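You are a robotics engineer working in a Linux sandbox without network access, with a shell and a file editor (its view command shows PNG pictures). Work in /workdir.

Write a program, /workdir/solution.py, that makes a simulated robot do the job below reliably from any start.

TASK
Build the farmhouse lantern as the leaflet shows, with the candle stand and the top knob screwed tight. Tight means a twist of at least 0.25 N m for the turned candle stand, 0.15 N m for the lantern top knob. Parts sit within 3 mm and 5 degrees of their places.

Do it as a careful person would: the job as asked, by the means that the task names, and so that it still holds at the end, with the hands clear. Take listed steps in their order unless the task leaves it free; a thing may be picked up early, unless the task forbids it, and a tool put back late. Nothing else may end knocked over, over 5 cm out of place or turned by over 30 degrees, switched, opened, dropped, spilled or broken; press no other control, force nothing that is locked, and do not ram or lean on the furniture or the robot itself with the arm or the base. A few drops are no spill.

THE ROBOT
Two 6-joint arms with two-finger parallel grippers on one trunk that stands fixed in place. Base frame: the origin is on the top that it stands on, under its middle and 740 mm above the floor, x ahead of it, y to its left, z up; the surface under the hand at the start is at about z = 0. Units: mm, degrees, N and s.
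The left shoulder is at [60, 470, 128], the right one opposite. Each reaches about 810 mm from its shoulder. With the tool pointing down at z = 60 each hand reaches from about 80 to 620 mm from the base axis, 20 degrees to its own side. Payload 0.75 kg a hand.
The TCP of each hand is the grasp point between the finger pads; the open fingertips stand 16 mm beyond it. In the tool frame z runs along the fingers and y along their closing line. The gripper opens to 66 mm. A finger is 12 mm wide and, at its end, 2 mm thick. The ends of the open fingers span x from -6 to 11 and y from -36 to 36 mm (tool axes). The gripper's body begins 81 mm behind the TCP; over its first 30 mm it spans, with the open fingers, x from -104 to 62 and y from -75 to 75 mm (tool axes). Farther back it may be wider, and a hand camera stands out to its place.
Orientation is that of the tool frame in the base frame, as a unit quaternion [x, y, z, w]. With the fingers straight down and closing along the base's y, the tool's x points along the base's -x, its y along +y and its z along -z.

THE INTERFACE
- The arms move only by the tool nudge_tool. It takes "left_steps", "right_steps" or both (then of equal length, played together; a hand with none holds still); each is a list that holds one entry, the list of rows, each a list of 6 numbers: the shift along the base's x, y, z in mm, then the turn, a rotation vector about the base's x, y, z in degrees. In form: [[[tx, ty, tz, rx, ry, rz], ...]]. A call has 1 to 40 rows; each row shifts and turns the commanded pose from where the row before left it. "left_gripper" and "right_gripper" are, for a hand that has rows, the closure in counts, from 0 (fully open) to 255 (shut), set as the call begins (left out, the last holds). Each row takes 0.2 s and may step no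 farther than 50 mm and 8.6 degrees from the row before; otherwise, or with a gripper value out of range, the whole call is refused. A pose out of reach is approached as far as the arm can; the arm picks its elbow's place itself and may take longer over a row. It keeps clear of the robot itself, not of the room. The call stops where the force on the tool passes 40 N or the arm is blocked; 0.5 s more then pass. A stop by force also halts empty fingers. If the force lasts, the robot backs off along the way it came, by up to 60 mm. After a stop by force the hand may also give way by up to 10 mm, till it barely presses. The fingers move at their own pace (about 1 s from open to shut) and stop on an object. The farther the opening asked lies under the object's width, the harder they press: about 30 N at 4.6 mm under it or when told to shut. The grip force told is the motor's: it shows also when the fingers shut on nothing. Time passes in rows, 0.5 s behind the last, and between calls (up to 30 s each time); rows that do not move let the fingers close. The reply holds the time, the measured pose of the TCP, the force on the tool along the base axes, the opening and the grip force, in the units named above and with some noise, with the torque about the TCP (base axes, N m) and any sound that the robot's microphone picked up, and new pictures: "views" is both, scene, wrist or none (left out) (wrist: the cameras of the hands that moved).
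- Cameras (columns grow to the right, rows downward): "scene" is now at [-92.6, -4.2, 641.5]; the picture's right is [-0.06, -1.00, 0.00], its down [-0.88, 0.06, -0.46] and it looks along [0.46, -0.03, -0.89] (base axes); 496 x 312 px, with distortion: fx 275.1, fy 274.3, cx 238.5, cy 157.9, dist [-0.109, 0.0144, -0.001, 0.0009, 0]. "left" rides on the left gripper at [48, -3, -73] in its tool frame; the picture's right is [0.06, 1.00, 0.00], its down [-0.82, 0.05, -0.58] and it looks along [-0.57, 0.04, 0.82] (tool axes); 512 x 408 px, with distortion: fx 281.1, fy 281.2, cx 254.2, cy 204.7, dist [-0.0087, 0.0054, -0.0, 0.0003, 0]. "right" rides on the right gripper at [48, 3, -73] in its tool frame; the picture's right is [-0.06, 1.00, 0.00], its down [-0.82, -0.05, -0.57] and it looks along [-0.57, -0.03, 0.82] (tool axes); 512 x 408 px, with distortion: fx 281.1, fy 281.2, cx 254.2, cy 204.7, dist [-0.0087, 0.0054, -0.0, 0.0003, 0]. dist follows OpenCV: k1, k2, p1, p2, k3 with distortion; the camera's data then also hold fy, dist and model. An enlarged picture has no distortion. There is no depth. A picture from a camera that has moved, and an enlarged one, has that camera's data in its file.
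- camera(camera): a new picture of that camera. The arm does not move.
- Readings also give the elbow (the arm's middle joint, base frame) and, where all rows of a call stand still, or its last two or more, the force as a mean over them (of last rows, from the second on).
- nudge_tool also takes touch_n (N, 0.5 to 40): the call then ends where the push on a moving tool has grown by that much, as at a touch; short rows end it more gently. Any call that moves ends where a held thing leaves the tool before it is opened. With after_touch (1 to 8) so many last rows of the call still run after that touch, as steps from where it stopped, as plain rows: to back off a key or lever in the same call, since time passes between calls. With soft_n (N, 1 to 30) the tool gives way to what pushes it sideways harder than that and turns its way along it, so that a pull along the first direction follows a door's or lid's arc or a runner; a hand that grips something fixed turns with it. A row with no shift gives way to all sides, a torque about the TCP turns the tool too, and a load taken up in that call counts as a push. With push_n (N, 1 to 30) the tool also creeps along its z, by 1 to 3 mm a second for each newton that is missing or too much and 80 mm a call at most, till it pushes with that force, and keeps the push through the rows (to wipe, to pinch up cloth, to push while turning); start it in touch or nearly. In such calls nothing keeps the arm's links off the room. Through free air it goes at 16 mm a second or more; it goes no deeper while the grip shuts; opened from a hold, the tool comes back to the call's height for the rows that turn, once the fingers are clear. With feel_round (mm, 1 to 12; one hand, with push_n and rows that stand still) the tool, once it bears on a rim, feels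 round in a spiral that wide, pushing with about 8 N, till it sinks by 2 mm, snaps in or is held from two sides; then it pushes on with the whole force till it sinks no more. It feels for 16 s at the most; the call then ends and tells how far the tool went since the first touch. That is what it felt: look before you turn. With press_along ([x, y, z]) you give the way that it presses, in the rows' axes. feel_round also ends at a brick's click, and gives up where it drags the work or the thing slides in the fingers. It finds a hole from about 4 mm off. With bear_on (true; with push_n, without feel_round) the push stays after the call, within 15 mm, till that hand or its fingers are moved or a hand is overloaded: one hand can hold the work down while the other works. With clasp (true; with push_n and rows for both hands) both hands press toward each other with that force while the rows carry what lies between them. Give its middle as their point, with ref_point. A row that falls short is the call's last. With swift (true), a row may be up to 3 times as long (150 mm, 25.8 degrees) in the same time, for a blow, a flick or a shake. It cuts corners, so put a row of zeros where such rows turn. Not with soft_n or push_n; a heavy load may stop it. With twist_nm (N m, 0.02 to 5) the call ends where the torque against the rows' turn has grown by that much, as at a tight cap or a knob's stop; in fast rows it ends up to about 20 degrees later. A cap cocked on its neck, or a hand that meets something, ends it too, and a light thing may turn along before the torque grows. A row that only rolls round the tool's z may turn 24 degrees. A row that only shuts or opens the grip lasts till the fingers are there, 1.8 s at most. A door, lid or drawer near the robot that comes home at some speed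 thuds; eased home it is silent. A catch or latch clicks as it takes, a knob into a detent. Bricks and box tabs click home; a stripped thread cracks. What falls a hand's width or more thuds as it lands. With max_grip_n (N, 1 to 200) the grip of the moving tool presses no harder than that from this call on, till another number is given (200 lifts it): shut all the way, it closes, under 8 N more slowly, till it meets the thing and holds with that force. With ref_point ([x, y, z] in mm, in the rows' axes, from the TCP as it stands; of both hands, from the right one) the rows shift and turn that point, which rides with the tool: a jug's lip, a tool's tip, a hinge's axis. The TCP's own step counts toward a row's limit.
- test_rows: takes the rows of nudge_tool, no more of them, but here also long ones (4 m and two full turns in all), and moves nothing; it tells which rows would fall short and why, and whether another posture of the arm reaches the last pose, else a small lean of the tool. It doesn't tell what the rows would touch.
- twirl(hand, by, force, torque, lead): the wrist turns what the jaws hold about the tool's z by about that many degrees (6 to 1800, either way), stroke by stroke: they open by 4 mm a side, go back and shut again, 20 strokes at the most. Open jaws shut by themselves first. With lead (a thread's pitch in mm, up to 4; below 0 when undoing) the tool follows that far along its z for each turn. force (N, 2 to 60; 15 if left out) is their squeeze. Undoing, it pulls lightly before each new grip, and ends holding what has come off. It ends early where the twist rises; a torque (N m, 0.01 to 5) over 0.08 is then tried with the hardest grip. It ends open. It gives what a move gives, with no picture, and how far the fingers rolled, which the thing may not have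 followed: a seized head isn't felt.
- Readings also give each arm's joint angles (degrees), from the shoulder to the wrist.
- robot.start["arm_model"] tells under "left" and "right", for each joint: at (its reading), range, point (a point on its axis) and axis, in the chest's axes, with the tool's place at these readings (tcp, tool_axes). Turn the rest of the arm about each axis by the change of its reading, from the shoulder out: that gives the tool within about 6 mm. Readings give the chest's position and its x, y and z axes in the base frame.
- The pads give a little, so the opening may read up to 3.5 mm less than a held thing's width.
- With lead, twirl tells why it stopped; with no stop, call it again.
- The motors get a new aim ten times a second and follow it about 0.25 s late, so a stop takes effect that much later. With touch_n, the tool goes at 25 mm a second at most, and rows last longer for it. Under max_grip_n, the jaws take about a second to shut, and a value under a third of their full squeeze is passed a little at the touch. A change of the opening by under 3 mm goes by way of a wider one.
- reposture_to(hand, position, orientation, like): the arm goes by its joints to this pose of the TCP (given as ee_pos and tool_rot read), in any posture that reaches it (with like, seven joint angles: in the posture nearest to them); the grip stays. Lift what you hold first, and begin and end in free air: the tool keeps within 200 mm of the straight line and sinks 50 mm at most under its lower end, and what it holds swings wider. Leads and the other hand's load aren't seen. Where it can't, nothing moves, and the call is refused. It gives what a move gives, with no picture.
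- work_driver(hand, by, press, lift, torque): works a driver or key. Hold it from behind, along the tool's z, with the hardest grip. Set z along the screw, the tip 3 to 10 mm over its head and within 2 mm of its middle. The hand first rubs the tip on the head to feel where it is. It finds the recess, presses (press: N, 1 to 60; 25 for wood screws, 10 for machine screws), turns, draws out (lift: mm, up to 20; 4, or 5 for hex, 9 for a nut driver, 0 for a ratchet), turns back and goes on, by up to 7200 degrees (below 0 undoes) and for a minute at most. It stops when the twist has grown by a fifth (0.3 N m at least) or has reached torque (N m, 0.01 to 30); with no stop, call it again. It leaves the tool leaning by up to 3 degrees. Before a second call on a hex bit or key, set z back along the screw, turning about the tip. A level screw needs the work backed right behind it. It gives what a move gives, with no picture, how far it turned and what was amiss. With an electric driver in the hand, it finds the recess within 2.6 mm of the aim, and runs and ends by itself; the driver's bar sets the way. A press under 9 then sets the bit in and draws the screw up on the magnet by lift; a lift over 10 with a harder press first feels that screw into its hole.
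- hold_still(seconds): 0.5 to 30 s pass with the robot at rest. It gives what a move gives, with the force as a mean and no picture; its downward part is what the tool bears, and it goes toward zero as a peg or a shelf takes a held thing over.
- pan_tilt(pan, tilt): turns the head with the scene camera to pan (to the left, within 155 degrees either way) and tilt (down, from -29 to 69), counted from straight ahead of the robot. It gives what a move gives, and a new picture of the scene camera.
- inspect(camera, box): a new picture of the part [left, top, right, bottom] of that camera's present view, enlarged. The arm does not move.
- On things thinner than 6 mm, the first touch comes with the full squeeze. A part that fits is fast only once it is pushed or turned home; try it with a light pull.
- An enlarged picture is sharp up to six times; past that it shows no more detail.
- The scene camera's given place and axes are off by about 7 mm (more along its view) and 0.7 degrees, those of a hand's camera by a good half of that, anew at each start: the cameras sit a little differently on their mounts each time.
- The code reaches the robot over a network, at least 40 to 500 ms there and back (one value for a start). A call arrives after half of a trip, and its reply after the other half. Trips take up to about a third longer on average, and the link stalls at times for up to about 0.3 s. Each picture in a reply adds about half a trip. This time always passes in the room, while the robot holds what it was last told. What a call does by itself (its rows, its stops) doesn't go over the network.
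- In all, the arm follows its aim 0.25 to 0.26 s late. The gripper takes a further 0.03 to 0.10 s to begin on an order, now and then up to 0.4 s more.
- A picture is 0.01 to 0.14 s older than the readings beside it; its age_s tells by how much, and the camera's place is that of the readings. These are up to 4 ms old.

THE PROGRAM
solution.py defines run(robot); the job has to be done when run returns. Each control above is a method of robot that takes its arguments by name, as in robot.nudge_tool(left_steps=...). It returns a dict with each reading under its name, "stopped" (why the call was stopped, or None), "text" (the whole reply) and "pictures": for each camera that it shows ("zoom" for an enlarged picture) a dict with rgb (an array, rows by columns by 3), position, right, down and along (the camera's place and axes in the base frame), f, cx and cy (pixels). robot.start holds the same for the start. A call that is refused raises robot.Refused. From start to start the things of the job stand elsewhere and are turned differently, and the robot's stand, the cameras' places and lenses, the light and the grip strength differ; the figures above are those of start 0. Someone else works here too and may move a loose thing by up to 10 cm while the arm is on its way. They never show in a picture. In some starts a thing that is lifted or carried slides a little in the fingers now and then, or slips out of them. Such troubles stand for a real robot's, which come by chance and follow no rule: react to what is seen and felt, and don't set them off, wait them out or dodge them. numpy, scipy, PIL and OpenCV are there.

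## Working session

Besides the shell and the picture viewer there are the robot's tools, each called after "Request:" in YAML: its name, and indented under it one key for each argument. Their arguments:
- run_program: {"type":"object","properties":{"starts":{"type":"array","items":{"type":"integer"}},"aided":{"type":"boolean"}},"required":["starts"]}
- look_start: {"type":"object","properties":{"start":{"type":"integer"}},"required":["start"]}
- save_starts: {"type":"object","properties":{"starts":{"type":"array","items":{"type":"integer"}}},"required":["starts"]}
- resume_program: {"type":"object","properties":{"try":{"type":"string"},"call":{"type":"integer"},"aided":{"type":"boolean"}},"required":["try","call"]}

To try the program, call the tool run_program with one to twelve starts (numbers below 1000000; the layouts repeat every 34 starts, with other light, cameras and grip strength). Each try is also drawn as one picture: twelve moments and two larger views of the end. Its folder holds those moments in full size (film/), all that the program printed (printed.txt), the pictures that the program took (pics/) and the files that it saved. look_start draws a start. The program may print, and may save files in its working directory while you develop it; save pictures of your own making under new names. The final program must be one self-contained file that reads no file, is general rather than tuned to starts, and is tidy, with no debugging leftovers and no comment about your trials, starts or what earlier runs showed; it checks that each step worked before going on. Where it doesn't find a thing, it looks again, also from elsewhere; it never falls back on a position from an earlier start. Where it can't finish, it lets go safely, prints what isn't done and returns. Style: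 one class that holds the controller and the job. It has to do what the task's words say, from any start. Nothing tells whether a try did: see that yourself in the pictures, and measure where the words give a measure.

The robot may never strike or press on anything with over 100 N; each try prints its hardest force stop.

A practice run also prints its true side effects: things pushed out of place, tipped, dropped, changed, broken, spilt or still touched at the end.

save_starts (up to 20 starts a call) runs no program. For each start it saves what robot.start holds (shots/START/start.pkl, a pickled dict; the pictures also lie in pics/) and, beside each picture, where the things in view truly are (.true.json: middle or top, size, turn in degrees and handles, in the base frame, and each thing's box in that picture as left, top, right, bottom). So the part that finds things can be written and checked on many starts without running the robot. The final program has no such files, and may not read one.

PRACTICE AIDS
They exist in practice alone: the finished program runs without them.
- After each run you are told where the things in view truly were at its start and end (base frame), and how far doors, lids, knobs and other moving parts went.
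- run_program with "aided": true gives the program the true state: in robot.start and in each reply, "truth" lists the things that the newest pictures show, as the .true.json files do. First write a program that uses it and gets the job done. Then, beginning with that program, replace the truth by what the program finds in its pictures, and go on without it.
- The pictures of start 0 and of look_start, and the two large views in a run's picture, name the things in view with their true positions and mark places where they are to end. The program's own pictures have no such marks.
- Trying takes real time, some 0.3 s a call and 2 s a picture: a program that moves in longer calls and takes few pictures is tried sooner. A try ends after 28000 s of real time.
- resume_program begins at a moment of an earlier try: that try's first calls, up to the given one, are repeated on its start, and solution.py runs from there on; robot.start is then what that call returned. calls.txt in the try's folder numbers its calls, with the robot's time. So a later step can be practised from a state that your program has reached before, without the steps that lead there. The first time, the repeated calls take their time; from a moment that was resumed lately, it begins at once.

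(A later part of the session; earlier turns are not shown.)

```bash
cd /workdir && cat src/c_vis.py
```

```text
# ---------------------------------------------------------------- seeing

class Node:
    """Something with a pose: a part, a hand or a camera. It rides on its parent."""

    def __init__(self, name, pose, shape=None, parent=None):
        self.name, self.local, self.shape, self.parent = name, pose, shape, parent

    pivot = np.zeros(3)  # the point about which a fit turns it, in its own frame
    axes = np.eye(3)  # the axes along and about which a fit moves it, in its parent's frame

    @property
    def pose(self):
        return self.local if self.parent is None else self.parent.pose @ self.local

    @pose.setter
    def pose(self, pose):
        self.local = pose if self.parent is None else inverse(self.parent.pose) @ pose

    @property
    def place(self):
        return self.pose[:3, 3]

    @property
    def size(self):
        return np.linalg.norm(self.shape.corners - self.shape.middle, axis=1).max()

    def may_hide(self, middle, size, eye):
        """Whether the node comes near the lines of sight to a ball of that size."""
        own = apply(self.pose, self.shape.middle) - eye
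        share = np.clip(own @ (middle - eye) / np.sum((middle - eye) ** 2), 0, 1)
        return np.linalg.norm(own - share * (middle - eye)) < self.size + size

    def nudge(self, step):
        step = np.r_[self.axes @ step[:3], self.axes @ step[3:]]
        self.local = stepped(self.local @ frame(self.pivot), step) @ frame(-self.pivot)

    def drift(self, before):
        """The nudge that has brought it here from an earlier pose on its parent."""
        step = step_between(before @ frame(self.pivot), self.local @ frame(self.pivot))
        return np.r_[step[:3] @ self.axes, step[3:] @ self.axes]

    def attach(self, parent):
        pose, self.parent, self.axes = self.pose, parent, np.eye(3)
        self.pose = pose

    def chain(self):
        return [self] + ([] if self.parent is None else self.parent.chain())


class View:
    """A picture without distortion, and the camera that took it."""

    def __init__(self, picture, camera):
        self.camera = camera
        self.f, self.middle = picture["f"], np.array([picture["cx"], picture["cy"]])
        self.rgb = np.ascontiguousarray(picture["rgb"])
        self.size = np.array(self.rgb.shape[1::-1])
        self.image = cv2.GaussianBlur(np.sqrt(self.rgb.astype(np.float32) + 8) * 20, (0, 0), 0.8)
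        self._strengths = None

    def project(self, points):
        local = apply(inverse(self.camera.pose), points)
        depth = np.maximum(local[..., 2], 1.0)
        return local[..., :2] / depth[..., None] * self.f + self.middle, depth

    def rays(self, pixels):
        pixels = np.atleast_2d(pixels)
        return np.c_[(pixels - self.middle) / self.f, np.ones(len(pixels))] @ self.camera.pose[:3, :3].T

    def on_plane(self, pixels, height):
        rays = self.rays(pixels)
        return self.camera.place + rays * ((height - self.camera.place[2]) / rays[:, 2:])

    def inside(self, pixels, margin=3):
        return np.all((pixels >= margin) & (pixels <= self.size - 1 - margin), axis=-1)

    def sample(self, pixels, image=None):
        pixels = pixels.astype(np.float32)
        return cv2.remap(self.image if image is None else image, pixels[..., 0], pixels[..., 1],
                         cv2.INTER_LINEAR, borderMode=cv2.BORDER_REPLICATE)

    def silhouette(self, body, margin=0):
        """The pixels that the body's convex hull covers, widened by the margin."""
        mask = np.zeros(self.size[::-1], np.uint8)
        hull = cv2.convexHull(np.round(self.project(apply(body.pose, body.shape.corners))[0]).astype(np.int32))
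        cv2.fillConvexPoly(mask, hull, 1)
        if margin:
            cv2.polylines(mask, [hull], True, int(margin > 0), 2 * abs(margin))
        return mask > 0

    def tint(self, body):
        """Log red / green, log green / blue and log brightness of the brighter pixels that the body covers."""
        colours = self.rgb[self.silhouette(body)].astype(float)
        if not len(colours):
            return np.zeros(3)
        logs = np.log(np.median(colours[np.argsort(colours.sum(axis=1))[int(0.6 * len(colours)):]], axis=0) + 1)
        return np.r_[-np.diff(logs), logs.mean()]

    def blank(self, body):
        """Takes the edges that a body accounts for out of further searches."""
        mask = self.silhouette(body, 2)
        for strength in self.strengths():
            strength[mask] = 0

    def strengths(self):
        """For each of twelve directions, how clearly an edge runs across it, from 0 to 1."""
        if self._strengths is None:
            gx, gy = (cv2.Sobel(self.image, cv2.CV_32F, *d, scale=1 / 8) for d in ((1, 0), (0, 1)))
            xx, xy, yy = (cv2.GaussianBlur((a * b).sum(axis=2), (0, 0), 0.7) for a, b in ((gx, gx), (gx, gy), (gy, gy)))
            size = np.sqrt(xx + yy)
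            ridge = size / (size + 1.0 + cv2.GaussianBlur(size, (0, 0), 5.0))
            self._strengths = []
            for angle in np.arange(12) * np.pi / 12:
                c, s = np.float32(np.cos(angle)), np.float32(np.sin(angle))
                share = (c * c * xx + 2 * c * s * xy + s * s * yy) / (xx + yy + 1e-6)
                self._strengths.append(ridge * (share ** 4 - 0.27))
        return self._strengths


class Outline:
    """The edges of a body that one view should show, and the edges found near them."""

    def __init__(self, view, body, others=()):
        self.view, self.body = view, body
        pose, eye = body.pose, view.camera.place
        own_eye = apply(inverse(pose), eye)
        points, tangents, valid = body.shape.edges(own_eye)
        pixels, depth = view.project(apply(pose, points))
        valid = valid & view.inside(pixels) & (depth > 15)
        valid &= np.linalg.norm(np.cross(tangents, unit(own_eye - points)), axis=1) > 0.25
        index = np.flatnonzero(valid)
        index = index[~body.shape.hides(points[index], own_eye)]
        middle, size = apply(pose, body.shape.middle), body.size
        for other in others:
            if other is not body and len(index) and other.may_hide(middle, size, eye):
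                into = inverse(other.pose)
                index = index[~other.shape.hides(apply(into @ pose, points[index]), apply(into, eye))]
        self.index, self.points = index, points[index]
        along = view.project(apply(pose, self.points + 0.1 * tangents[index]))[0] - pixels[index]
        self.normals = unit(along[:, ::-1] * [1, -1])
        self.pixels, self.scale = pixels[index], view.f / depth[index]
        self.found = self.quality = None

    def scores(self, low, high):
        """The mean edge strength under the outline for each whole-pixel shift from low to high."""
        strengths, size = self.view.strengths(), np.subtract(high, low) + 1
        total = np.zeros(size[::-1], np.float32)
        bins = np.round(np.arctan2(self.normals[:, 1], self.normals[:, 0]) * 12 / np.pi).astype(int) % 12
        width, height = self.view.size
        for (u, v), b in zip((np.round(self.pixels).astype(int) + low).tolist(), bins.tolist()):
            u0, v0, u1, v1 = max(u, 0), max(v, 0), min(u + size[0], width), min(v + size[1], height)
            if u1 > u0 and v1 > v0:
                total[v0 - v:v1 - v, u0 - u:u1 - u] += strengths[b][v0:v1, u0:u1]
        return total / max(len(bins), 1)

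    def snap(self, reach):
        """Takes the shift within reach (mm) that best lays the outline on the picture's edges."""
        span = int(np.clip(reach * np.median(self.scale), 2, 150))
        scores = self.scores((-span, -span), (span, span))
        grid = np.arange(-span, span + 1) / span
        scores *= 1 - 0.12 * (grid[None] ** 2 + grid[:, None] ** 2)
        shift = np.array(np.unravel_index(scores.argmax(), scores.shape)[::-1]) - span
        self.found = ((self.pixels + shift) * self.normals).sum(axis=1)[:, None]
        self.quality = np.ones_like(self.found)

    def search(self, reach):
        """Finds up to three edges across each point of the outline, within reach (mm)."""
        span = np.clip(reach * np.median(self.scale), 2.5, 40)
        across = np.arange(-span - 1, span + 1.01, 0.5)
        line = self.pixels[:, None] + across[:, None] * self.normals[:, None]
        sideways = self.normals[:, None, ::-1] * [1, -1]
        colours = sum(self.view.sample(line + k * sideways) for k in (-2.4, -1.2, 0, 1.2, 2.4)) / 5
        slope = np.linalg.norm(colours[:, 2:] - colours[:, :-2], axis=2)
        left, middle, right = slope[:, :-2], slope[:, 1:-1], slope[:, 2:]
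        peaks = np.where((middle > left) & (middle >= right) & self.view.inside(line[:, 2:-2], 1), middle, 0)
        offsets = across[2:-2] + 0.25 * (right - left) / np.maximum(2 * middle - left - right, 1e-6)
        best = np.argsort(-peaks, axis=1)[:, :3]
        peaks = np.take_along_axis(peaks, best, axis=1)
        self.found = (self.pixels * self.normals).sum(axis=1)[:, None] + np.take_along_axis(offsets, best, axis=1)
        self.quality = peaks ** 2 / (peaks ** 2 + 1.0) * np.sqrt(peaks / (peaks[:, :1] + 1e-6))

    def misses(self, width):
        """How far (mm) each point lies from its likeliest edge, and how much that edge counts."""
        pixels = self.view.project(apply(self.body.pose, self.points))[0]
        misses = (self.found - (pixels * self.normals).sum(axis=1)[:, None]) / self.scale[:, None]
        spread = np.maximum(width, 0.8 / self.scale)[:, None]
        weights = self.quality / (1 + (misses / spread) ** 2) ** 2
        rows, best = np.arange(len(misses)), weights.argmax(axis=1)
        return misses[rows, best], weights[rows, best]

    def gradients(self):
        """The points in the room, and for each the way in which a move changes its miss."""
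        points, camera = apply(self.body.pose, self.points), self.view.camera.pose
        local = apply(inverse(camera), points)
        inward = -(self.normals * local[:, :2]).sum(axis=1) / local[:, 2]
        return points, np.c_[self.normals, inward] @ camera[:3, :3].T

    @property
    def strength(self):
        return float(self.scores((-1, -1), (1, 1)).max()) if len(self.points) else 0.0

    @property
    def support(self):
        """The share of the outline that lies on edges of the picture."""
        if self.found is None or not len(self.points):
            return 0.0
        return float(np.mean(self.misses(0.5)[1] > 0.3))


def fit(pairs, free, others=(), reach=0.0, widths=(2.5, 1.2, 0.6, 0.35), first=None):
    """Moves the free nodes till the bodies' outlines lie on the edges in their views.

    pairs holds (view, body); free gives for each node how far its pose may be off, as six standard deviations
    along and about its axes; reach (mm) is how far to search at first, and first holds a step for the first
    node to begin with. Returns the outlines."""
    nodes = list(free)
    start = {node: node.local for node in nodes}
    stiffness = np.concatenate([1 / np.square(np.asarray(free[node], float)) for node in nodes])
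    outlines = []
    if first is not None:
        nodes[0].nudge(first)
    for width in ((None,) if reach else ()) + tuple(widths):
        outlines = [Outline(view, body, others) for view, body in pairs]
        usable = [outline for outline in outlines if len(outline.points) >= 6]
        for outline in usable:
            outline.snap(reach) if width is None else outline.search(2 * width)
        for _ in range(4):
            drift = np.concatenate([node.drift(start[node]) for node in nodes])
            matrix, vector = np.diag(stiffness), -stiffness * drift
            for outline in usable:
                misses, weights = outline.misses(1e3 if width is None else width)
                points, ways = outline.gradients()
                rows = np.zeros((len(points), 6 * len(nodes)))
                for i, node in enumerate(nodes):
                    sign = (node in outline.body.chain()) - (node in outline.view.camera.chain())
                    if sign:
                        axes = sign * (node.parent.pose[:3, :3] if node.parent else np.eye(3)) @ node.axes
                        levers = np.radians(np.cross(points - apply(node.pose, node.pivot), ways))
                        rows[:, 6 * i:6 * i + 6] = np.c_[ways @ axes, levers @ axes]
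                noise = 0.12 ** 2 + (0.4 / outline.scale) ** 2 + (3.0 if width is None else width / 3) ** 2
                weights = weights / noise * min(1.0, 60 / len(points))
                matrix += (rows.T * weights) @ rows
                vector += rows.T @ (weights * misses)
            for node, step in zip(nodes, np.linalg.solve(matrix, vector).reshape(-1, 6)):
                node.nudge(step)
    return outlines


def match(outlines):
    """How closely outlines lie on the edges found for them, from 0 to 1."""
    weights = [outline.misses(0.3)[1] for outline in outlines if outline.found is not None]
    return np.concatenate(weights + [np.zeros(10)]).mean()


def fit_anew(pairs, node, spread, others=(), reach=0.0, tries=10):
    """Fits one node from several first guesses, since like edges lie side by side, and keeps the best fit."""
    before, fits = node.local, []
    guesses = np.random.default_rng(0).normal(size=(tries // 2, 6)) * np.minimum(spread, [2, 2, 2, 5, 5, 5])
    for first in np.vstack([np.zeros(6), guesses, -guesses]):
        node.local = before
        outlines = fit(pairs, {node: spread}, others, reach, (1.6, 0.8, 0.4), first)
        drift = node.drift(before)
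        fits.append((match(outlines) - 0.004 * np.sum((drift / spread) ** 2), drift))
    node.local = before
    return fit(pairs, {node: spread}, others, 0, (0.6, 0.35), max(fits, key=lambda item: item[0])[1])


def overhead(pictures, camera, f=640.0):
    """Joins pictures of the scene camera into one view that looks straight down from where it stands."""
    down = Node(camera.name, frame(camera.place, np.array([[0.0, -1, 0], [-1, 0, 0], [0, 0, -1]])))
    down.attach(camera)
    middle, size = np.array([1.2, 1.35]) * f, (int(2.4 * f), int(1.3 * f))
    total = np.zeros(size[::-1] + (4,), np.float32)
    for picture in pictures:
        rows, columns = (np.minimum(np.arange(n), np.arange(n)[::-1]) + 1.0 for n in picture["rgb"].shape[:2])
        weights = np.outer(rows, columns)[..., None]
        warp = lens(f, *middle) @ down.local[:3, :3].T @ inverse(lens(picture["f"], picture["cx"], picture["cy"]))
        total += cv2.warpPerspective(np.dstack([picture["rgb"] * weights, weights]).astype(np.float32), warp, size)
    rgb = total[..., :3] / np.maximum(total[..., 3:], 1e-3)
    return View({"rgb": rgb.astype(np.uint8), "f": f, "cx": middle[0], "cy": middle[1]}, down)


def lens(f, cx, cy):
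    return np.array([[f, 0, cx], [0, f, cy], [0, 0, 1]])


def spot(view, shape, rests, area, spacing, count=6):
    """The poses in the area (x from, to, y from, to) at which a shape's outline best matches the view.

    rests holds the poses that it may have at the origin. Returns up to count of them, well apart, best first."""
    middle = np.array([0, 0, shape.middle[2]])
    found = []
    for x, y, rest in itertools.product(np.arange(area[0] + spacing / 2, area[1] + spacing / 2, spacing),
                                        np.arange(area[2] + spacing / 2, area[3] + spacing / 2, spacing), rests):
        body = Node("guess", shifted(rest, [x, y, 0]), shape)
        anchor = apply(body.pose, middle)
        pixel = view.project(anchor)[0]
        if not view.inside(pixel, -20):
            continue
        outline = Outline(view, body)
        cell = view.project(anchor + box([-0.55 * spacing, 0.55 * spacing], [-0.55 * spacing, 0.55 * spacing], [0]))[0]
        low, high = (np.clip(np.round(corner - pixel), -150, 150).astype(int) for corner in (cell.min(0), cell.max(0)))
        scores = outline.scores(low, high) * min(1.0, len(outline.points) / 30)
        shift = np.array(np.unravel_index(scores.argmax(), scores.shape)[::-1]) + low
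        found.append((scores.max(), shifted(body.pose, view.on_plane(pixel + shift, anchor[2])[0] - anchor)))
    best = []
    for _, pose in sorted(found, key=lambda item: -item[0]):
        if all(np.linalg.norm(apply(pose, middle) - apply(other, middle)) > 12 for other in best):
            best.append(pose)
            if len(best) == count:
                break
    return best
```

```bash
cd /workdir && cat src/d_arm.py && sed -n 1,250p src/e_job.py
```

```text
# ---------------------------------------------------------------- the arms

def camera_pose(picture):
    left, _, right = np.linalg.svd(np.c_[picture["right"], picture["down"], picture["along"]])
    return frame(picture["position"], left @ right)


def tool(heading, tilt, roll=0.0):
    """The tool's axes when its fingers lean from straight down toward the heading."""
    return rot_z(heading) @ rot_y(180 - np.asarray(tilt)) @ rot_z(roll)


def backed(pose, distance):
    return pose @ frame([0, 0, -distance])


class Arm:
    """The kinematics of one arm, with what has been learnt of its errors, and its latest readings."""

    UPPER, FOREARM, WRIST = np.array([60.0, 0, 300]), 300.0, 199.7
    LOW, HIGH = np.array([-168, -95, 20, -165, 12, -168]), np.array([168, 62, 168, 165, 121, 168])
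    PLAY = np.array([0.1, 0.65, 0.36, 0.1, 0.12, 0.05])  # how far a joint's aim has to lead it against friction
    STIFFNESS = np.array([43, 265, 227, 10.4, 37, 10.4])  # of the joints, in N m per radian
    # the errors: six of the joints, then the hand's on the wrist, then the arm's place in the scene camera's world
    ERRORS = np.r_[np.zeros(8), 2.0, np.zeros(6)]
    ERROR_SPREAD = np.array([1, 1, 1.2, 2.5, 2, 2.5, 1, 1, 1, 0.3, 0.3, 0.01, 8, 8, 1])

    def __init__(self, name, start):
        side = 1 if name == "left" else -1
        self.name, self.side, self.shoulder = name, side, np.array([60.0, 470 * side, 128])
        self.errors, self.bias = self.ERRORS.copy(), np.zeros(6)
        self.hand, self.load = Node(name, np.eye(4)), None
        self.read(start)
        self.aim = self.joints
        self.lens = start["pictures"][name]
        self.camera = Node(name, inverse(self.links(self.joints)[2]) @ camera_pose(self.lens), parent=self.hand)
        self.home = self.reading_for(frame([230, 520 * side, 330], tool(0, 10)))

    def read(self, reply):
        joints = np.delete(reply[f"{self.name}_joint angles"], 2) * [-self.side, 1, 1, -self.side, 1, -self.side]
        places = self.links(joints + np.vstack([np.zeros(6), np.eye(6) * 0.01]))[2][:, :3, 3]
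        slopes = (places[1:] - places[0]) / 0.01
        self.joints = joints + slopes @ np.linalg.solve(slopes.T @ slopes + np.eye(3) * 2,
                                                        reply[f"{self.name}_ee_pos"] - places[0])
        self.opening, self.squeeze = reply[f"{self.name}_grip_width"], reply[f"{self.name}_gripper_force"]
        self.force, self.torque = (np.array(reply[f"{self.name}_{key}"]) for key in ("contact_force", "torque"))
        self.hand.pose, self.hand.shape = self.pose_at(self.joints), hand_shape(round(self.opening))

    def links(self, joints):
        """The elbow, the wrist and the tool's pose as the robot reckons them."""
        waist, shoulder, elbow, twist, bend, roll = np.moveaxis(joints, -1, 0)
        upper = rot_z(waist) @ rot_y(shoulder)
        fore = upper @ rot_y(elbow - 90)
        axes = fore @ rot_x(twist) @ rot_y(bend) @ rot_x(roll) @ rot_y(90)
        middle = self.shoulder + upper @ self.UPPER
        wrist = middle + self.FOREARM * fore[..., 0]
        return middle, wrist, frame(wrist + self.WRIST * axes[..., 2], axes)

    def reading_for(self, pose):
        """The joint angles for a pose as the robot reckons it; NaN where it is out of reach."""
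        x, y, z = np.moveaxis(pose[..., :3, 3] - self.WRIST * pose[..., :3, 2] - self.shoulder, -1, 0)
        upper, radial = np.linalg.norm(self.UPPER), np.hypot(x, y)
        span = np.hypot(radial, z)
        span = np.where((span < upper + self.FOREARM - 8) & (radial > 100), span, np.nan)
        crook = np.arctan2(self.UPPER[0], self.UPPER[2])
        shoulder = np.arctan2(radial, z) - crook - np.arccos((upper ** 2 + span ** 2 - self.FOREARM ** 2) / (2 * upper * span))
        elbow = np.pi + crook - np.arccos((upper ** 2 + self.FOREARM ** 2 - span ** 2) / (2 * upper * self.FOREARM))
        waist, shoulder, elbow = np.degrees([np.arctan2(y, x), shoulder, elbow])
        rest = rot_y(90 - shoulder - elbow) @ rot_z(-waist) @ pose[..., :3, :3] @ rot_y(-90)
        twist, bend, roll = np.degrees([np.arctan2(rest[..., 1, 0], -rest[..., 2, 0]),
                                        np.arccos(np.clip(rest[..., 0, 0], -1, 1)),
                                        np.arctan2(rest[..., 0, 1], rest[..., 0, 2])])
        return np.stack([waist, shoulder, elbow, twist, bend, roll], axis=-1)

    def pose_at(self, joints):
        """Where the hand truly is at these readings."""
        pose = self.links(joints + self.errors[:6])[2] @ stepped(np.eye(4), self.errors[6:12])
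        return stepped(shifted(pose, self.errors[12:]), self.bias)

    def joints_for(self, pose):
        """The readings at which the hand truly has the pose."""
        pose = shifted(stepped(pose, -self.bias), -self.errors[12:]) @ inverse(stepped(np.eye(4), self.errors[6:12]))
        return self.reading_for(pose) - self.errors[:6]

    def strain(self, joints):
        """How awkward postures are: 0 at ease, infinite where the arm cannot take them."""
        _, _, elbow, twist, bend, roll = np.moveaxis(joints, -1, 0)
        excess = np.maximum([(70 - elbow) / 17, (35 - bend) / 12, (bend - 100) / 12, (np.abs(twist) - 45) / 60,
                             (np.abs(roll) - 90) / 50], 0)
        within = ((joints > self.LOW) & (joints < self.HIGH)).all(axis=-1)
        return np.where(within, (excess ** 2).sum(axis=0), np.inf)

    def bearing(self, path, weight):
        """The aims at which the hand presses down with that force at each posture of a path."""
        heights = self.links(path[:, None] + np.vstack([np.zeros(6), np.eye(6) * 0.01]))[2][..., 2, 3]
        levers = np.degrees((heights[:, 1:] - heights[:, :1]) / 0.01) / 1000
        return path - np.degrees(weight * levers / self.STIFFNESS)

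    def rows(self, path):
        """The rows that lead the joints along a path, ahead of their friction, and then leave them at rest."""
        lead, last, aims = np.zeros(6), self.aim, [self.aim]
        for joints in path:
            lead = np.clip(lead + 4 * (joints - last), -self.PLAY, self.PLAY)
            aims.append(joints + lead * (len(aims) > 1))
            last = joints
        poses = self.links(np.array(aims + [aims[-1], aims[-1], last]))[2]
        return np.array([step_between(start, end) for start, end in zip(poses, poses[1:])])

    def paced(self, corners, speed):
        """Postures, one for each row, along straight lines between corners; the arm starts and stops softly."""
        fine = np.vstack([np.linspace(a, b, 12, endpoint=False) for a, b in zip(corners, corners[1:])] + [corners[-1]])
        poses = self.links(fine)[2]
        steps = np.array([step_between(a, b) for a, b in zip(poses, poses[1:])])
        lengths = np.max([np.linalg.norm(steps[:, :3], axis=1) / 32, np.linalg.norm(steps[:, 3:], axis=1) / 5.8,
                          np.abs(np.diff(fine, axis=0)).max(axis=1) / 8], axis=0)
        along = np.r_[0, np.cumsum(lengths + 1e-9)] / speed
        count = int(along[-1] + 2.5)
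        pace = np.minimum(np.minimum(np.arange(count) + 0.5, np.arange(count)[::-1] + 0.3) / 2, 1)
        marks = np.cumsum(pace) / pace.sum() * along[-1]
        return np.stack([np.interp(marks, along, column) for column in fine.T], axis=1)

    def line(self, start, end):
        """Postures on the straight way between two poses of the hand."""
        step = step_between(start, end)
        count = int(max(np.linalg.norm(step[:3]) / 15, np.linalg.norm(step[3:]) / 5)) + 2
        return self.joints_for(np.array([stepped(start, step * share) for share in np.linspace(0, 1, count)]))

    def body_points(self, joints, opening, carrying):
        """Points all over the hand, its load and the links at each posture, and the room that each needs."""
        hand = hand_shape(round(opening)).cloud
        spare = [np.clip((8 - hand[:, 2]) * 0.06, 0, 5)]
        if carrying and self.load:
            hand = np.vstack([hand, apply(self.load.local, self.load.shape.cloud)])
            spare.append(np.zeros(len(self.load.shape.cloud)))
        elbow, wrist, _ = self.links(joints)
        shares = np.linspace(0, 1, 11)[:, None]
        links = [elbow[:, None] + shares * (end - elbow)[:, None] for end in (wrist, (elbow + self.shoulder) / 2)]
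        return np.hstack([apply(self.pose_at(joints), hand)] + links), np.concatenate(spare + [np.full(22, 30.0)])

# ---------------------------------------------------------------- the job

PAD = np.array([3.5, 0, 10.0])  # the place between the fingertips at which parts are held
LYING = np.array([[0.0, 0, 1], [-1, 0, 0], [0, -1, 0]])
TABLE = (0, 700, -660, 700)
FIXED = 0.01
ON_TABLE = [30, 30, FIXED, FIXED, FIXED, 10]
SCENE_SPREAD = [7, 7, 15, 0.7, 0.7, 0.7]
HAND_SPREAD = [2, 2, 2, 0.3, 0.3, 0.3]
# log red / green, log green / blue and log brightness, less those of the lantern's floor; then how far they may be off
TINTS = {"votive": (-0.19, -0.12, 0.59, 0.09), "block": (-0.04, -0.03, -0.13, 0.12), "roof": (-0.28, -0.29, 0.49, 0.12),
         "ring": (-0.3, 0.08, 0.0, 0.22), "bead": (-0.1, 0.03, 0.38, 0.09), "stand": (-0.24, -0.24, 0.63, 0.1),
         "knob": (-0.24, -0.23, 0.6, 0.09), "rib": (-0.24, -0.24, 0.8, 0.15)}


# For each part: what its place is reckoned from and how high over that it sits; the height and the width at which
# it is held; how high over its seat it enters its guide, and how high it has to be to pass over everything.
Part = collections.namedtuple("Part", "support seat grip width entry clear")
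PARTS = {"dish": Part("floor", FLOOR_TOP, 11, 3, 14, 14), "stand": Part("floor", FLOOR_TOP + 3.5, 47, 58, 10.5, 13),
         "votive": Part("stand", 40, 31, 34, 14, 14), "chimney": Part("stand", 47.3, 46, 49, 7, 50),
         "rib": Part("floor", FLOOR_TOP - 23, None, 12.4, 23, 23), "block": Part("floor", 193.3, 11, 58, 13, 13),
         "roof": Part("block", 19, 12.5, 24, 49, 49), "ring": Part("block", 22, 9, 55, 15, 46),
         "bead": Part("block", 37, 11, 25, 31, 31), "knob": Part("block", 57, 24, 31, 11, 11)}
STEPS = ["dish", "stand", "votive", "chimney", "rib", "rib", "rib", "rib", "block", "roof", "ring", "bead", "knob"]
SEARCH_ORDER = ["rib", "stand", "roof", "block", "votive", "dish", "chimney", "ring", "knob", "bead"]
# For the screwed parts: the twist that ends a stroke, and how hard to press down so that the floor withstands it.
SCREWS = {"stand": (0.3, 11.0), "knob": (0.2, 4.0)}
THREAD = 5.5  # how high over its seat a screwed part rests before it is turned
IN_HAND = [3, 0.7, 3, 2, 5, 2]
WOBBLE = {"floor": [1, 1, FIXED, FIXED, FIXED, 0.5], "rib": [0.2, 0.2, 0.3, 1, 1, 1], "block": [2, 2, 0.7, 0.7, 0.7, 1.5]}
STANDOFF = 70  # how far back along its fingers a hand waits and looks


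@functools.lru_cache(maxsize=None)
def grasps(name):
    """The hand's poses on a part, in its frame: [like grasps, kinds], and what speaks against each kind."""
    if name == "rib":
        heights, tilts, sides = np.array(list(itertools.product((42, 50, 60, 72, 90, 110), range(40, 131, 10), (0, 1)))).T
        slopes = np.degrees(np.arctan(np.interp(heights, np.convolve(RIB_HEIGHTS, [0.5, 0.5], "valid"),
                                                np.diff(RIB_MIDDLES) / np.diff(RIB_HEIGHTS))))
        points = np.c_[np.interp(heights, RIB_HEIGHTS, RIB_MIDDLES), 0 * heights, heights]
        axes = rot_y(slopes) @ tool(90 + 180 * sides, tilts)
        axes = np.concatenate([axes, axes @ rot_z(180)])
        poses = frame(np.tile(points, (2, 1)), axes) @ frame(-PAD)
        return poses[None], np.tile(((heights - 42) / 25) ** 2, 2)
    tilts = np.arange(-30, 81, 10)
    poses = frame(PARTS[name].grip * UP, tool(0, tilts))
    drawbacks = ((tilts - 25) / 35) ** 2
    if name == "dish":
        poses = np.concatenate([frame([0, 44.5 * side, PARTS[name].grip], tool(0, tilts)) for side in (1, -1)])
        drawbacks = np.tile(drawbacks, 2)
    turns = turned(range(0, 360, 90 if name == "block" else 15))
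    return turns[:, None] @ poses @ frame(-PAD), drawbacks


def turned(angles):
    return frame(rotation=rot_z(np.array(angles, float)))


def opening_for(name, spare):
    return min(PARTS[name].width + 2 * spare, 66)


def closure(opening):
    return int(np.clip(255 - opening * 255 / 66, 0, 255))


def swung(pose, axis, angles):
    """A pose, or a stack of them, turned by each of the angles about an upright axis through a point."""
    turns = frame(axis) @ turned(angles) @ frame(-axis)
    return turns.reshape((-1,) + (1,) * (pose.ndim - 2) + (4, 4)) @ pose


class Mishap(Exception):
    """A step did not go as planned."""


class LanternBuilder:
    """Holds the robot, all that is known of the things on the table, and the steps of the job."""

    def __init__(self, robot):
        self.robot = robot
        self.left, self.right = self.arms = [Arm(name, robot.start) for name in ("left", "right")]
        self.scene = self.scene_lens = self.floor = self.berth = None
        self.fixtures = [Node("pole", frame(), SHAPES["pole"])]
        self.fixtures += [Node("plinth", frame(arm.shoulder * [1, 1, 0]), SHAPES["plinth"]) for arm in self.arms]
        self.loose, self.built, self.casts = [], [], {}
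        self.random = np.random.default_rng(0)

    @property
    def bodies(self):
        return self.fixtures + self.loose + self.built

    @property
    def trays(self):
        return [body for body in self.fixtures if body.name == "tray"]

    @property
    def ribs(self):
        return [body for body in self.built if body.name == "rib"]

    def part(self, name):
        """The part of that name in the lantern, if it is there."""
        return next((body for body in self.built if body.name == name), None)

    # ------------------------------------------------------------ moving

    def call(self, control, **arguments):
        reply = getattr(self.robot, control)(**arguments)
        if "left_ee_pos" in reply:
            for arm in self.arms:
                arm.read(reply)
                if arm.load and (arm.opening < PARTS[arm.load.name].width / 2 or "left the tool" in (reply["stopped"] or "")):
                    body, arm.load, arm.aim = arm.load, None, arm.joints
                    self.forget(body)
                    raise Mishap(f"the {body.name} slipped out of the fingers")
        return reply

    def drive(self, paths, opening=None, pressing=False, **options):
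        """Plays a path of postures for each arm, and learns from where it ends, unless it is pressing on something."""
        rows = {arm: arm.rows(path) for arm, path in paths.items()}
        count = max(map(len, rows.values()))
        rows = np.array([np.vstack([own, np.zeros((count - len(own), 6))]) for own in rows.values()])
        shares = np.maximum(np.linalg.norm(rows[..., :3], axis=2) / 49, np.linalg.norm(rows[..., 3:], axis=2) / 8.5)
        shares = shares.max(axis=0).astype(int) + 1
        rows = np.repeat(rows / shares[:, None], shares, axis=1)
        if opening is not None:
            options.update({f"{arm.name}_gripper": closure(opening) for arm in paths})
        for first in range(0, rows.shape[1], 40):
            steps = {f"{arm.name}_steps": [own[first:first + 40].tolist()] for arm, own in zip(paths, rows)}
            stopped = self.call("nudge_tool", **steps, **options)["stopped"]
            if stopped:
                break
        for arm, path in paths.items():
            trust = 1 if stopped else 0 if pressing else 1 if np.abs(path[-1] - arm.aim).max() > 4 else 0.55
            arm.aim = path[-1] + trust * (arm.joints - path[-1])
        return stopped

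    def glide(self, arm, pose, speed=0.6, **options):
        """Moves the hand straight to a pose."""
        corners = arm.line(arm.pose_at(arm.aim), pose)
        if not np.isfinite(corners).all() or np.abs(np.diff(corners, axis=0)).max() > 45:
            raise Mishap(f"the {arm.name} hand cannot go straight there")
        return self.drive({arm: arm.paced(corners, speed)}, **options)

    def settle(self, arm, pose, within, point=PAD):
        """Brings the hand to a pose in free air, and corrects till a point that rides on it is within (mm)."""
        for _ in range(4):
            if self.glide(arm, pose):
                raise Mishap(f"the {arm.name} hand met something")
            miss = apply(arm.hand.pose, point) - apply(pose, point)
            if np.linalg.norm(miss * [1, 1, 0.5]) < within:
                break

    def grip(self, arm, opening):
        """Sets the fingers and waits till they are there. As they open, the arm ceases to press."""
        rows = np.zeros((int(abs(arm.opening - opening) / 14) + 3, 6))
        if opening:
            rows[:2] = step_between(*arm.links(np.array([arm.aim, arm.joints]))[2]) / 2
            arm.aim = arm.joints
        self.call("nudge_tool", **{f"{arm.name}_steps": [rows.tolist()], f"{arm.name}_gripper": closure(opening)})

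    def gaps(self, arm, joints, opening, carrying=False, close=(), without=(), ground=TRAY_BED):
        """The narrowest gap between the arm and anything else at each posture.

        Gaps to the close bodies, whose places are known well, count sixfold, and so does then that to the ground."""
        points, spare = arm.body_points(joints, opening, carrying)
        gaps = np.minimum((points[..., 2] - ground - spare).min(axis=1) * (6 if close else 1), SIGHT)
        low, high = points.min(axis=1), points.max(axis=1)
        for body in self.bodies:
            if body is arm.load or body in without:
                continue
            corners = apply(body.pose, body.shape.corners)
            start, end = corners.min(axis=0) - 2 * SIGHT, corners.max(axis=0) + 2 * SIGHT
            near = np.flatnonzero(((high > start) & (low < end)).all(axis=1) & (gaps > 0))
            posture, point = np.nonzero(((points[near] > start) & (points[near] < end)).all(axis=2))
            if len(point):
                distances = body.shape.distance(apply(inverse(body.pose), points[near[posture], point]))
                np.minimum.at(gaps, near[posture], (distances - spare[point]) * (6 if body in close else 1))
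        return gaps

    def costs(self, arm, stages, opening, **room):
        """How good each of a stack of manoeuvres is; stages holds a stack of poses for each of their stages."""
        joints = arm.joints_for(np.array(stages))
        costs = arm.strain(joints).max(axis=0)
        costs[np.abs(np.diff(joints, axis=0)).max(axis=(0, -1), initial=0) > 70] = np.inf
        gaps = np.full(costs.shape, float(SIGHT))
        for stage in joints:
            left = np.flatnonzero(np.isfinite(costs) & (gaps > 1))
            for part in np.array_split(left, len(left) // 200 + 1):
                if len(part):
                    gaps.flat[part] = np.minimum(gaps.flat[part], self.gaps(arm, stage.reshape(-1, 6)[part], opening, **room))
        return np.where(gaps > 1, costs + (np.maximum(12 - gaps, 0) / 5) ** 2, np.inf)

    def route(self, arm, goal, opening):
        """Corners of a free way from the present posture to the goal, by way of random postures where needed."""
        ends = np.array([arm.aim, goal])
        end_gaps, end_places = self.gaps(arm, ends, opening, True), arm.pose_at(ends)[:, :3, 3]

        def free(start, end):
            joints = np.linspace(start, end, int(np.abs(end - start).max() / 2) + 2)
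            away = np.linalg.norm(arm.pose_at(joints)[:, None, :3, 3] - end_places, axis=2)
            needed = np.minimum((np.minimum(end_gaps, 8) - 2 + 0.12 * away).min(axis=1), 20)
            return (self.gaps(arm, joints, opening, True) >= needed).all()

        if free(*ends):
            return ends
        for spread in (0.5, 1.0, 1.5):
            between = ends[0] + self.random.random((120, 1)) * (ends[1] - ends[0]) - [0, 15 * spread, 0, 0, 0, 0]
            between += self.random.normal(size=(120, 6)) * [20, 20, 20, 20, 20, 15] * spread
            between = between[arm.strain(between) < 6]
            nodes = np.vstack([ends, between[self.gaps(arm, between, opening, True) > 22]])
            lengths = np.linalg.norm((nodes[:, None] - nodes) * [1.5, 1.5, 1.2, 0.6, 0.6, 0.4], axis=2) + 10
            tested = np.zeros(lengths.shape, bool)
            for _ in range(120):
                previous, way = dijkstra(lengths, indices=1, return_predecessors=True)[1], [0]
                while way[-1] != 1 and previous[way[-1]] >= 0:
                    way.append(previous[way[-1]])
                for a, b in zip(way, way[1:]):
                    if not tested[a, b] and not free(nodes[a], nodes[b]):
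                        lengths[a, b] = lengths[b, a] = 0
                        break
                    tested[a, b] = tested[b, a] = True
                else:
                    if way[-1] == 1:
                        return nodes[way]
                    break
        raise Mishap(f"no free way for the {arm.name} arm")

    def travel(self, arm, goal, opening=None):
        """Takes an arm to a posture, clear of everything. The other arm makes room first."""
        other = self.arms[arm is self.left]
        if goal is not arm.home and np.abs(other.joints - other.home).max() > 10:
            self.travel(other, other.home)
        corners = self.route(arm, goal, max(arm.opening, opening or 0))
        if self.drive({arm: arm.paced(corners, 0.8 if arm.load else 1.0)}, opening):
            raise Mishap(f"the {arm.name} arm met something on its way")

    # ------------------------------------------------------------ looking

    def picture(self, camera, points, margin=12.0):
        """An enlarged view of those of the points that the camera can see."""
        wide = {arm.camera: arm.lens for arm in self.arms}.get(camera, self.scene_lens)
        size, local = np.array(wide["rgb"].shape[1::-1]), apply(inverse(camera.pose), points)
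        depth = np.maximum(local[:, 2:], 20)
        slopes = np.clip(local[:, :2] / depth, -1.1, 1.1)
        squared = (slopes ** 2).sum(axis=1, keepdims=True)
        pixels = slopes * (1 + wide["dist"][0] * squared + wide["dist"][1] * squared ** 2) * wide["f"] + [wide["cx"], wide["cy"]]
        spare = margin * wide["f"] / depth
```

```bash
cd /workdir && sed -n 251,480p src/e_job.py
```

```text
        low, high = np.clip((pixels - spare).min(axis=0), 0, size), np.clip((pixels + spare).max(axis=0), 0, size)
        half = size / 2 * max(((high - low) / size).max(), 1 / 6)
        middle = np.clip((low + high) / 2, half, size - half)
        reply = self.call("inspect", camera=camera.name, box=np.r_[middle - half, middle + half].round(1).tolist())
        return View(reply["pictures"]["zoom"], camera)

    def picture_of(self, camera, bodies, margin=12.0):
        return self.picture(camera, np.vstack([apply(body.pose, body.shape.corners) for body in bodies]), margin)

    def fit(self, pairs, free, **options):
        """Fits outlines, with all known things and both hands in the way."""
        return fit(pairs, free, self.bodies + [arm.hand for arm in self.arms], **options)

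    def fit_anew(self, pairs, node, spread, reach=0.0, tries=10):
        return fit_anew(pairs, node, np.array(spread), self.bodies + [arm.hand for arm in self.arms], reach, tries)

    def tiles(self):
        boxes = [[left, top, left + 145, top + 91] for top in (30, 105, 180) for left in (0, 117, 234, 351)]
        return [self.call("inspect", camera="scene", box=tile)["pictures"]["zoom"] for tile in boxes]

    def ground(self, place):
        """The height of what a thing at this place stands on."""
        inside = [(np.abs(apply(inverse(tray.pose), place)[:2]) < [150, 130]).all() for tray in self.trays]
        return TRAY_BED if any(inside) else 0.0

    def likeness(self, outline):
        """How well a fitted outline and the colour within it match the body, from 0 to about 0.4."""
        view, body = outline.view, outline.body
        score = outline.strength * min(1.0, len(outline.points) / 30)
        if body.name in TINTS and view.camera.name in self.casts:
            *tint, leeway = TINTS[body.name]
            off = np.linalg.norm((view.tint(body) - self.casts[view.camera.name] - tint) * [1, 1, 0.3])
            score *= 1.2 / (1 + (off / leeway / (1 if view.camera.name == "scene" else 2)) ** 4)
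        return score

    def crowded(self, body):
        """Whether the body would stand where something else is."""
        points = apply(body.pose, body.shape.middle + (body.shape.cloud - body.shape.middle) * 0.5)
        points = np.vstack([points, points * [1, 1, 0] + 9 * UP])
        return any(other.shape.distance(apply(inverse(other.pose), points)).min() < -1
                   for other in self.bodies)

    def find(self, name, view, rests, area, spacing, rough=None, widths=(2.5, 1.2, 0.6)):
        """The likeliest place of a thing that lies on the table or in a tray, and its likeness."""
        best = (0.0, None)
        for pose in spot(rough or view, SHAPES[name], rests, area, spacing, 20 if name in ("knob", "bead") else 6):
            body = Node(name, pose, SHAPES[name])
            if not rough:
                middle = apply(pose, body.shape.middle)
                body.pose = shifted(pose, (view.camera.place - middle) * self.ground(middle) / (view.camera.place - middle)[2])
            likeness = self.likeness(fit([(view, body)], {body: ON_TABLE}, widths=widths)[0])
            if likeness > best[0] and (rough or not self.crowded(body)):
                best = (likeness, body)
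        return best

    def overview(self):
        """A fine and a rough view of the whole table from above."""
        tiles = self.tiles()
        return overhead(tiles, self.scene), overhead(tiles, self.scene, 260.0)

    def survey(self):
        """Finds everything on the table, and with it the true place of the scene camera."""
        self.drive({arm: arm.paced([arm.aim, arm.home], 1.0) for arm in self.arms}, 66)
        self.scene_lens = self.call("pan_tilt", pan=0, tilt=58)["pictures"]["scene"]
        self.scene = Node("scene", camera_pose(self.scene_lens))
        view, rough = self.overview()
        pose = spot(rough, SHAPES["floor"], turned(range(0, 90, 5)), (60, 540, -240, 300), 160, 1)[0]
        self.floor = Node("floor", pose, SHAPES["floor"])
        free = {self.scene: SCENE_SPREAD, self.floor: ON_TABLE}
        if fit([(view, self.floor)], free, widths=(5, 2.5, 1.2, 0.6))[0].support < 0.6:
            raise Mishap("the lantern floor was not found")
        self.built = [self.floor]
        self.casts["scene"] = view.tint(self.floor)
        for body in self.fixtures[1:] + [self.floor]:
            rough.blank(body)
        for name, rests, area, spacing, least in (
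                ("leaflet", turned(range(-12, 13, 4)), (460, 620, -200, 280), 80, 0.25),
                ("tray", turned(np.arange(-15, 16, 2.5)), (220, 460, 180, 500), 160, 0.2),
                ("tray", turned(np.arange(-15, 16, 2.5)), (220, 460, -480, -160), 160, 0.2)):
            likeness, body = self.find(name, view, rests, area, spacing, rough, (6, 3, 1.5))
            if likeness > least:
                self.fixtures.append(body)
        self.find_loose(view, ["rib"])
        known = [self.floor] + self.trays + self.loose
        free = {self.scene: SCENE_SPREAD, **{body: ON_TABLE for body in known}}
        fit([(view, body) for body in known], free, widths=(3, 2, 1.2, 0.6, 0.35))
        self.find_loose(view, SEARCH_ORDER)

    def count(self, name):
        return sum(body.name == name for body in self.bodies)

    def forget(self, body):
        for group in (self.loose, self.built):
            if body in group:
                group.remove(body)

    def find_loose(self, view, names):
        """Searches the table for those of the named parts whose places are not known."""
        for body in self.bodies:
            if body.name not in ("tray", "pole"):
                view.blank(body)
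        for name in names:
            for _ in range(STEPS.count(name) - self.count(name)):
                if name == "rib":
                    search = shifted(turned(range(-12, 13, 2)) @ frame(rotation=LYING), 8 * UP), (120, 360, 100, 580), 120
                else:
                    search = (turned(np.arange(0, 90, 7.5)), TABLE, 140) if name == "block" else (turned([0]), TABLE, 70)
                likeness, body = self.find(name, view, *search)
                if likeness > (0.25 if name in ("rib", "stand", "roof", "block") else 0.12):
                    self.loose.append(body)
                    view.blank(body)

    def resurvey(self):
        """Looks whether the loose parts still are where they were, and searches for those that are not."""
        self.look_at_floor()
        view = self.overview()[0]
        for body in list(self.loose):
            trial = Node(body.name, body.pose, body.shape)
            outline = fit([(view, trial)], {trial: ON_TABLE}, reach=10, widths=(1.2, 0.6))[0]
            if self.likeness(outline) < 0.15 or np.linalg.norm(trial.place - body.place) > 6:
                self.forget(body)
        self.find_loose(view, SEARCH_ORDER)

    def look_at_floor(self):
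        """Measures the floor anew with the scene camera and tells how far it has moved."""
        before = self.floor.place
        view = self.picture_of(self.scene, [self.floor])
        if self.fit([(view, self.floor)], {self.floor: ON_TABLE}, reach=6)[0].support < 0.5:
            view = self.picture_of(self.scene, [self.floor], 110)
            x, y, _ = before
            rests = frame(rotation=rot_z(np.arange(-45, 45, 3.0)) @ self.floor.pose[:3, :3])
            self.floor.pose = spot(view, self.floor.shape, rests, (x - 120, x + 120, y - 120, y + 120), 60, 1)[0]
            self.fit([(view, self.floor)], {self.floor: ON_TABLE}, widths=(5, 2.5, 1.2))
            view = self.picture_of(self.scene, [self.floor])
            if self.fit([(view, self.floor)], {self.floor: ON_TABLE}, reach=6)[0].support < 0.4:
                raise Mishap("the lantern floor is out of sight")
        return np.linalg.norm(self.floor.place - before)

    # ------------------------------------------------------------ calibrating

    def calibrate_cameras(self):
        """Finds where each hand's camera sits from the edges of the fingers in its pictures."""
        pairs = {arm: [] for arm in self.arms}
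        for opening in (66, 20):
            self.drive({arm: [arm.aim] * 4 for arm in self.arms}, opening)
            for arm in self.arms:
                fingers = Node("fingers", np.eye(4), finger_edges(arm.opening), arm.hand)
                pairs[arm].append((self.picture(arm.camera, apply(arm.hand.pose, fingers.shape.lines[:, 1]), 30), fingers))
        for arm in self.arms:
            fit(pairs[arm], {arm.camera: [3, 3, 3, 0.3, 0.3, 0.3]}, reach=9)

    def viewpoints(self, arm, count):
        """Postures, as unlike each other as may be, in which the hand's camera looks at the floor."""
        heading, elevation, roll, distance = np.array(list(itertools.product(
            heading_of(self.floor.place - arm.shoulder) + np.arange(-60, 61, 30), (35, 50, 65, 80),
            (-100, -50, 0, 50, 100), (240, 310)))).T
        axes = tool(heading, 90 - elevation, roll) @ rot_y(25)
        poses = frame(self.floor.place - tool(heading, 90 - elevation)[..., 2] * distance[:, None]
                      - axes @ arm.camera.local[:3, 3], axes)
        joints = arm.joints_for(poses)
        joints = joints[arm.strain(joints) < 2]
        joints = joints[self.gaps(arm, joints, 66) >= SIGHT - 1]
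        chosen = [joints[np.abs(joints - joints.mean(axis=0)).sum(axis=1).argmin()]]
        while len(chosen) < count:
            unlike = np.linalg.norm((joints[:, None] - chosen) * [2, 2, 2, 1, 1, 0.4], axis=2).min(axis=1)
            chosen.append(joints[unlike.argmax()])
        ordered = [chosen.pop(0)]
        while chosen:
            ordered.append(chosen.pop(int(np.abs(np.array(chosen) - ordered[-1]).max(axis=1).argmin())))
        return ordered

    def sight_floor(self, arm):
        """The hand's true pose, from a picture of the floor; None where that does not show it well."""
        view, reckoned = self.picture_of(arm.camera, [self.floor], 45), arm.hand.pose
        best = (0.6, None)
        for angle in (0, 4, -4, 8, -8):
            arm.hand.pose = frame(self.floor.place, rot_z(angle)) @ shifted(reckoned, -self.floor.place)
            free = {arm.hand: [10, 10, 10, 3, 3, 3]}
            self.fit([(view, self.floor)], free, reach=45, widths=(8, 5, 3))
            support = self.fit([(view, self.floor)], free, reach=8)[0].support
            if support > best[0]:
                best = (support, arm.hand.pose)
                self.casts[arm.name] = view.tint(self.floor)
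            if support > 0.72:
                break
        arm.hand.pose = reckoned
        return best[1]

    def solve_errors(self, sightings):
        """Fits the errors of both arms to pairs of readings and true poses."""
        def misses(values):
            terms = [((values.reshape(2, -1) - Arm.ERRORS) / Arm.ERROR_SPREAD).ravel(), (values[12:14] - values[27:29]) * 2]
            for arm, errors in zip(self.arms, values.reshape(2, -1)):
                arm.errors = errors.copy()
                for joints, true in sightings[arm]:
                    floor = frame(apply(inverse(true), self.floor.place))
                    terms.append(step_between(true @ floor, arm.pose_at(joints) @ floor) / [0.7, 0.7, 0.7, 0.25, 0.25, 0.25])
            return np.concatenate(terms)

        result = least_squares(misses, np.r_[self.left.errors, self.right.errors], loss="soft_l1", f_scale=2, diff_step=None)
        return misses(result.x)

    def calibrate_arms(self):
        """Learns how the hands' true poses differ from the readings."""
        sightings = {arm: [] for arm in self.arms}
        for arm in self.arms:
            for _ in range(3):
                sightings[arm] = []
                for joints in self.viewpoints(arm, 7):
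                    self.travel(arm, joints, 66)
                    true = self.sight_floor(arm)
                    if true is not None:
                        sightings[arm].append((arm.joints, true))
                        self.solve_errors(sightings)
                self.travel(arm, arm.home)
                if self.look_at_floor() < 1.5 and len(sightings[arm]) >= 5:
                    break
            else:
                raise Mishap(f"the {arm.name} arm could not be calibrated")
        return sightings
```

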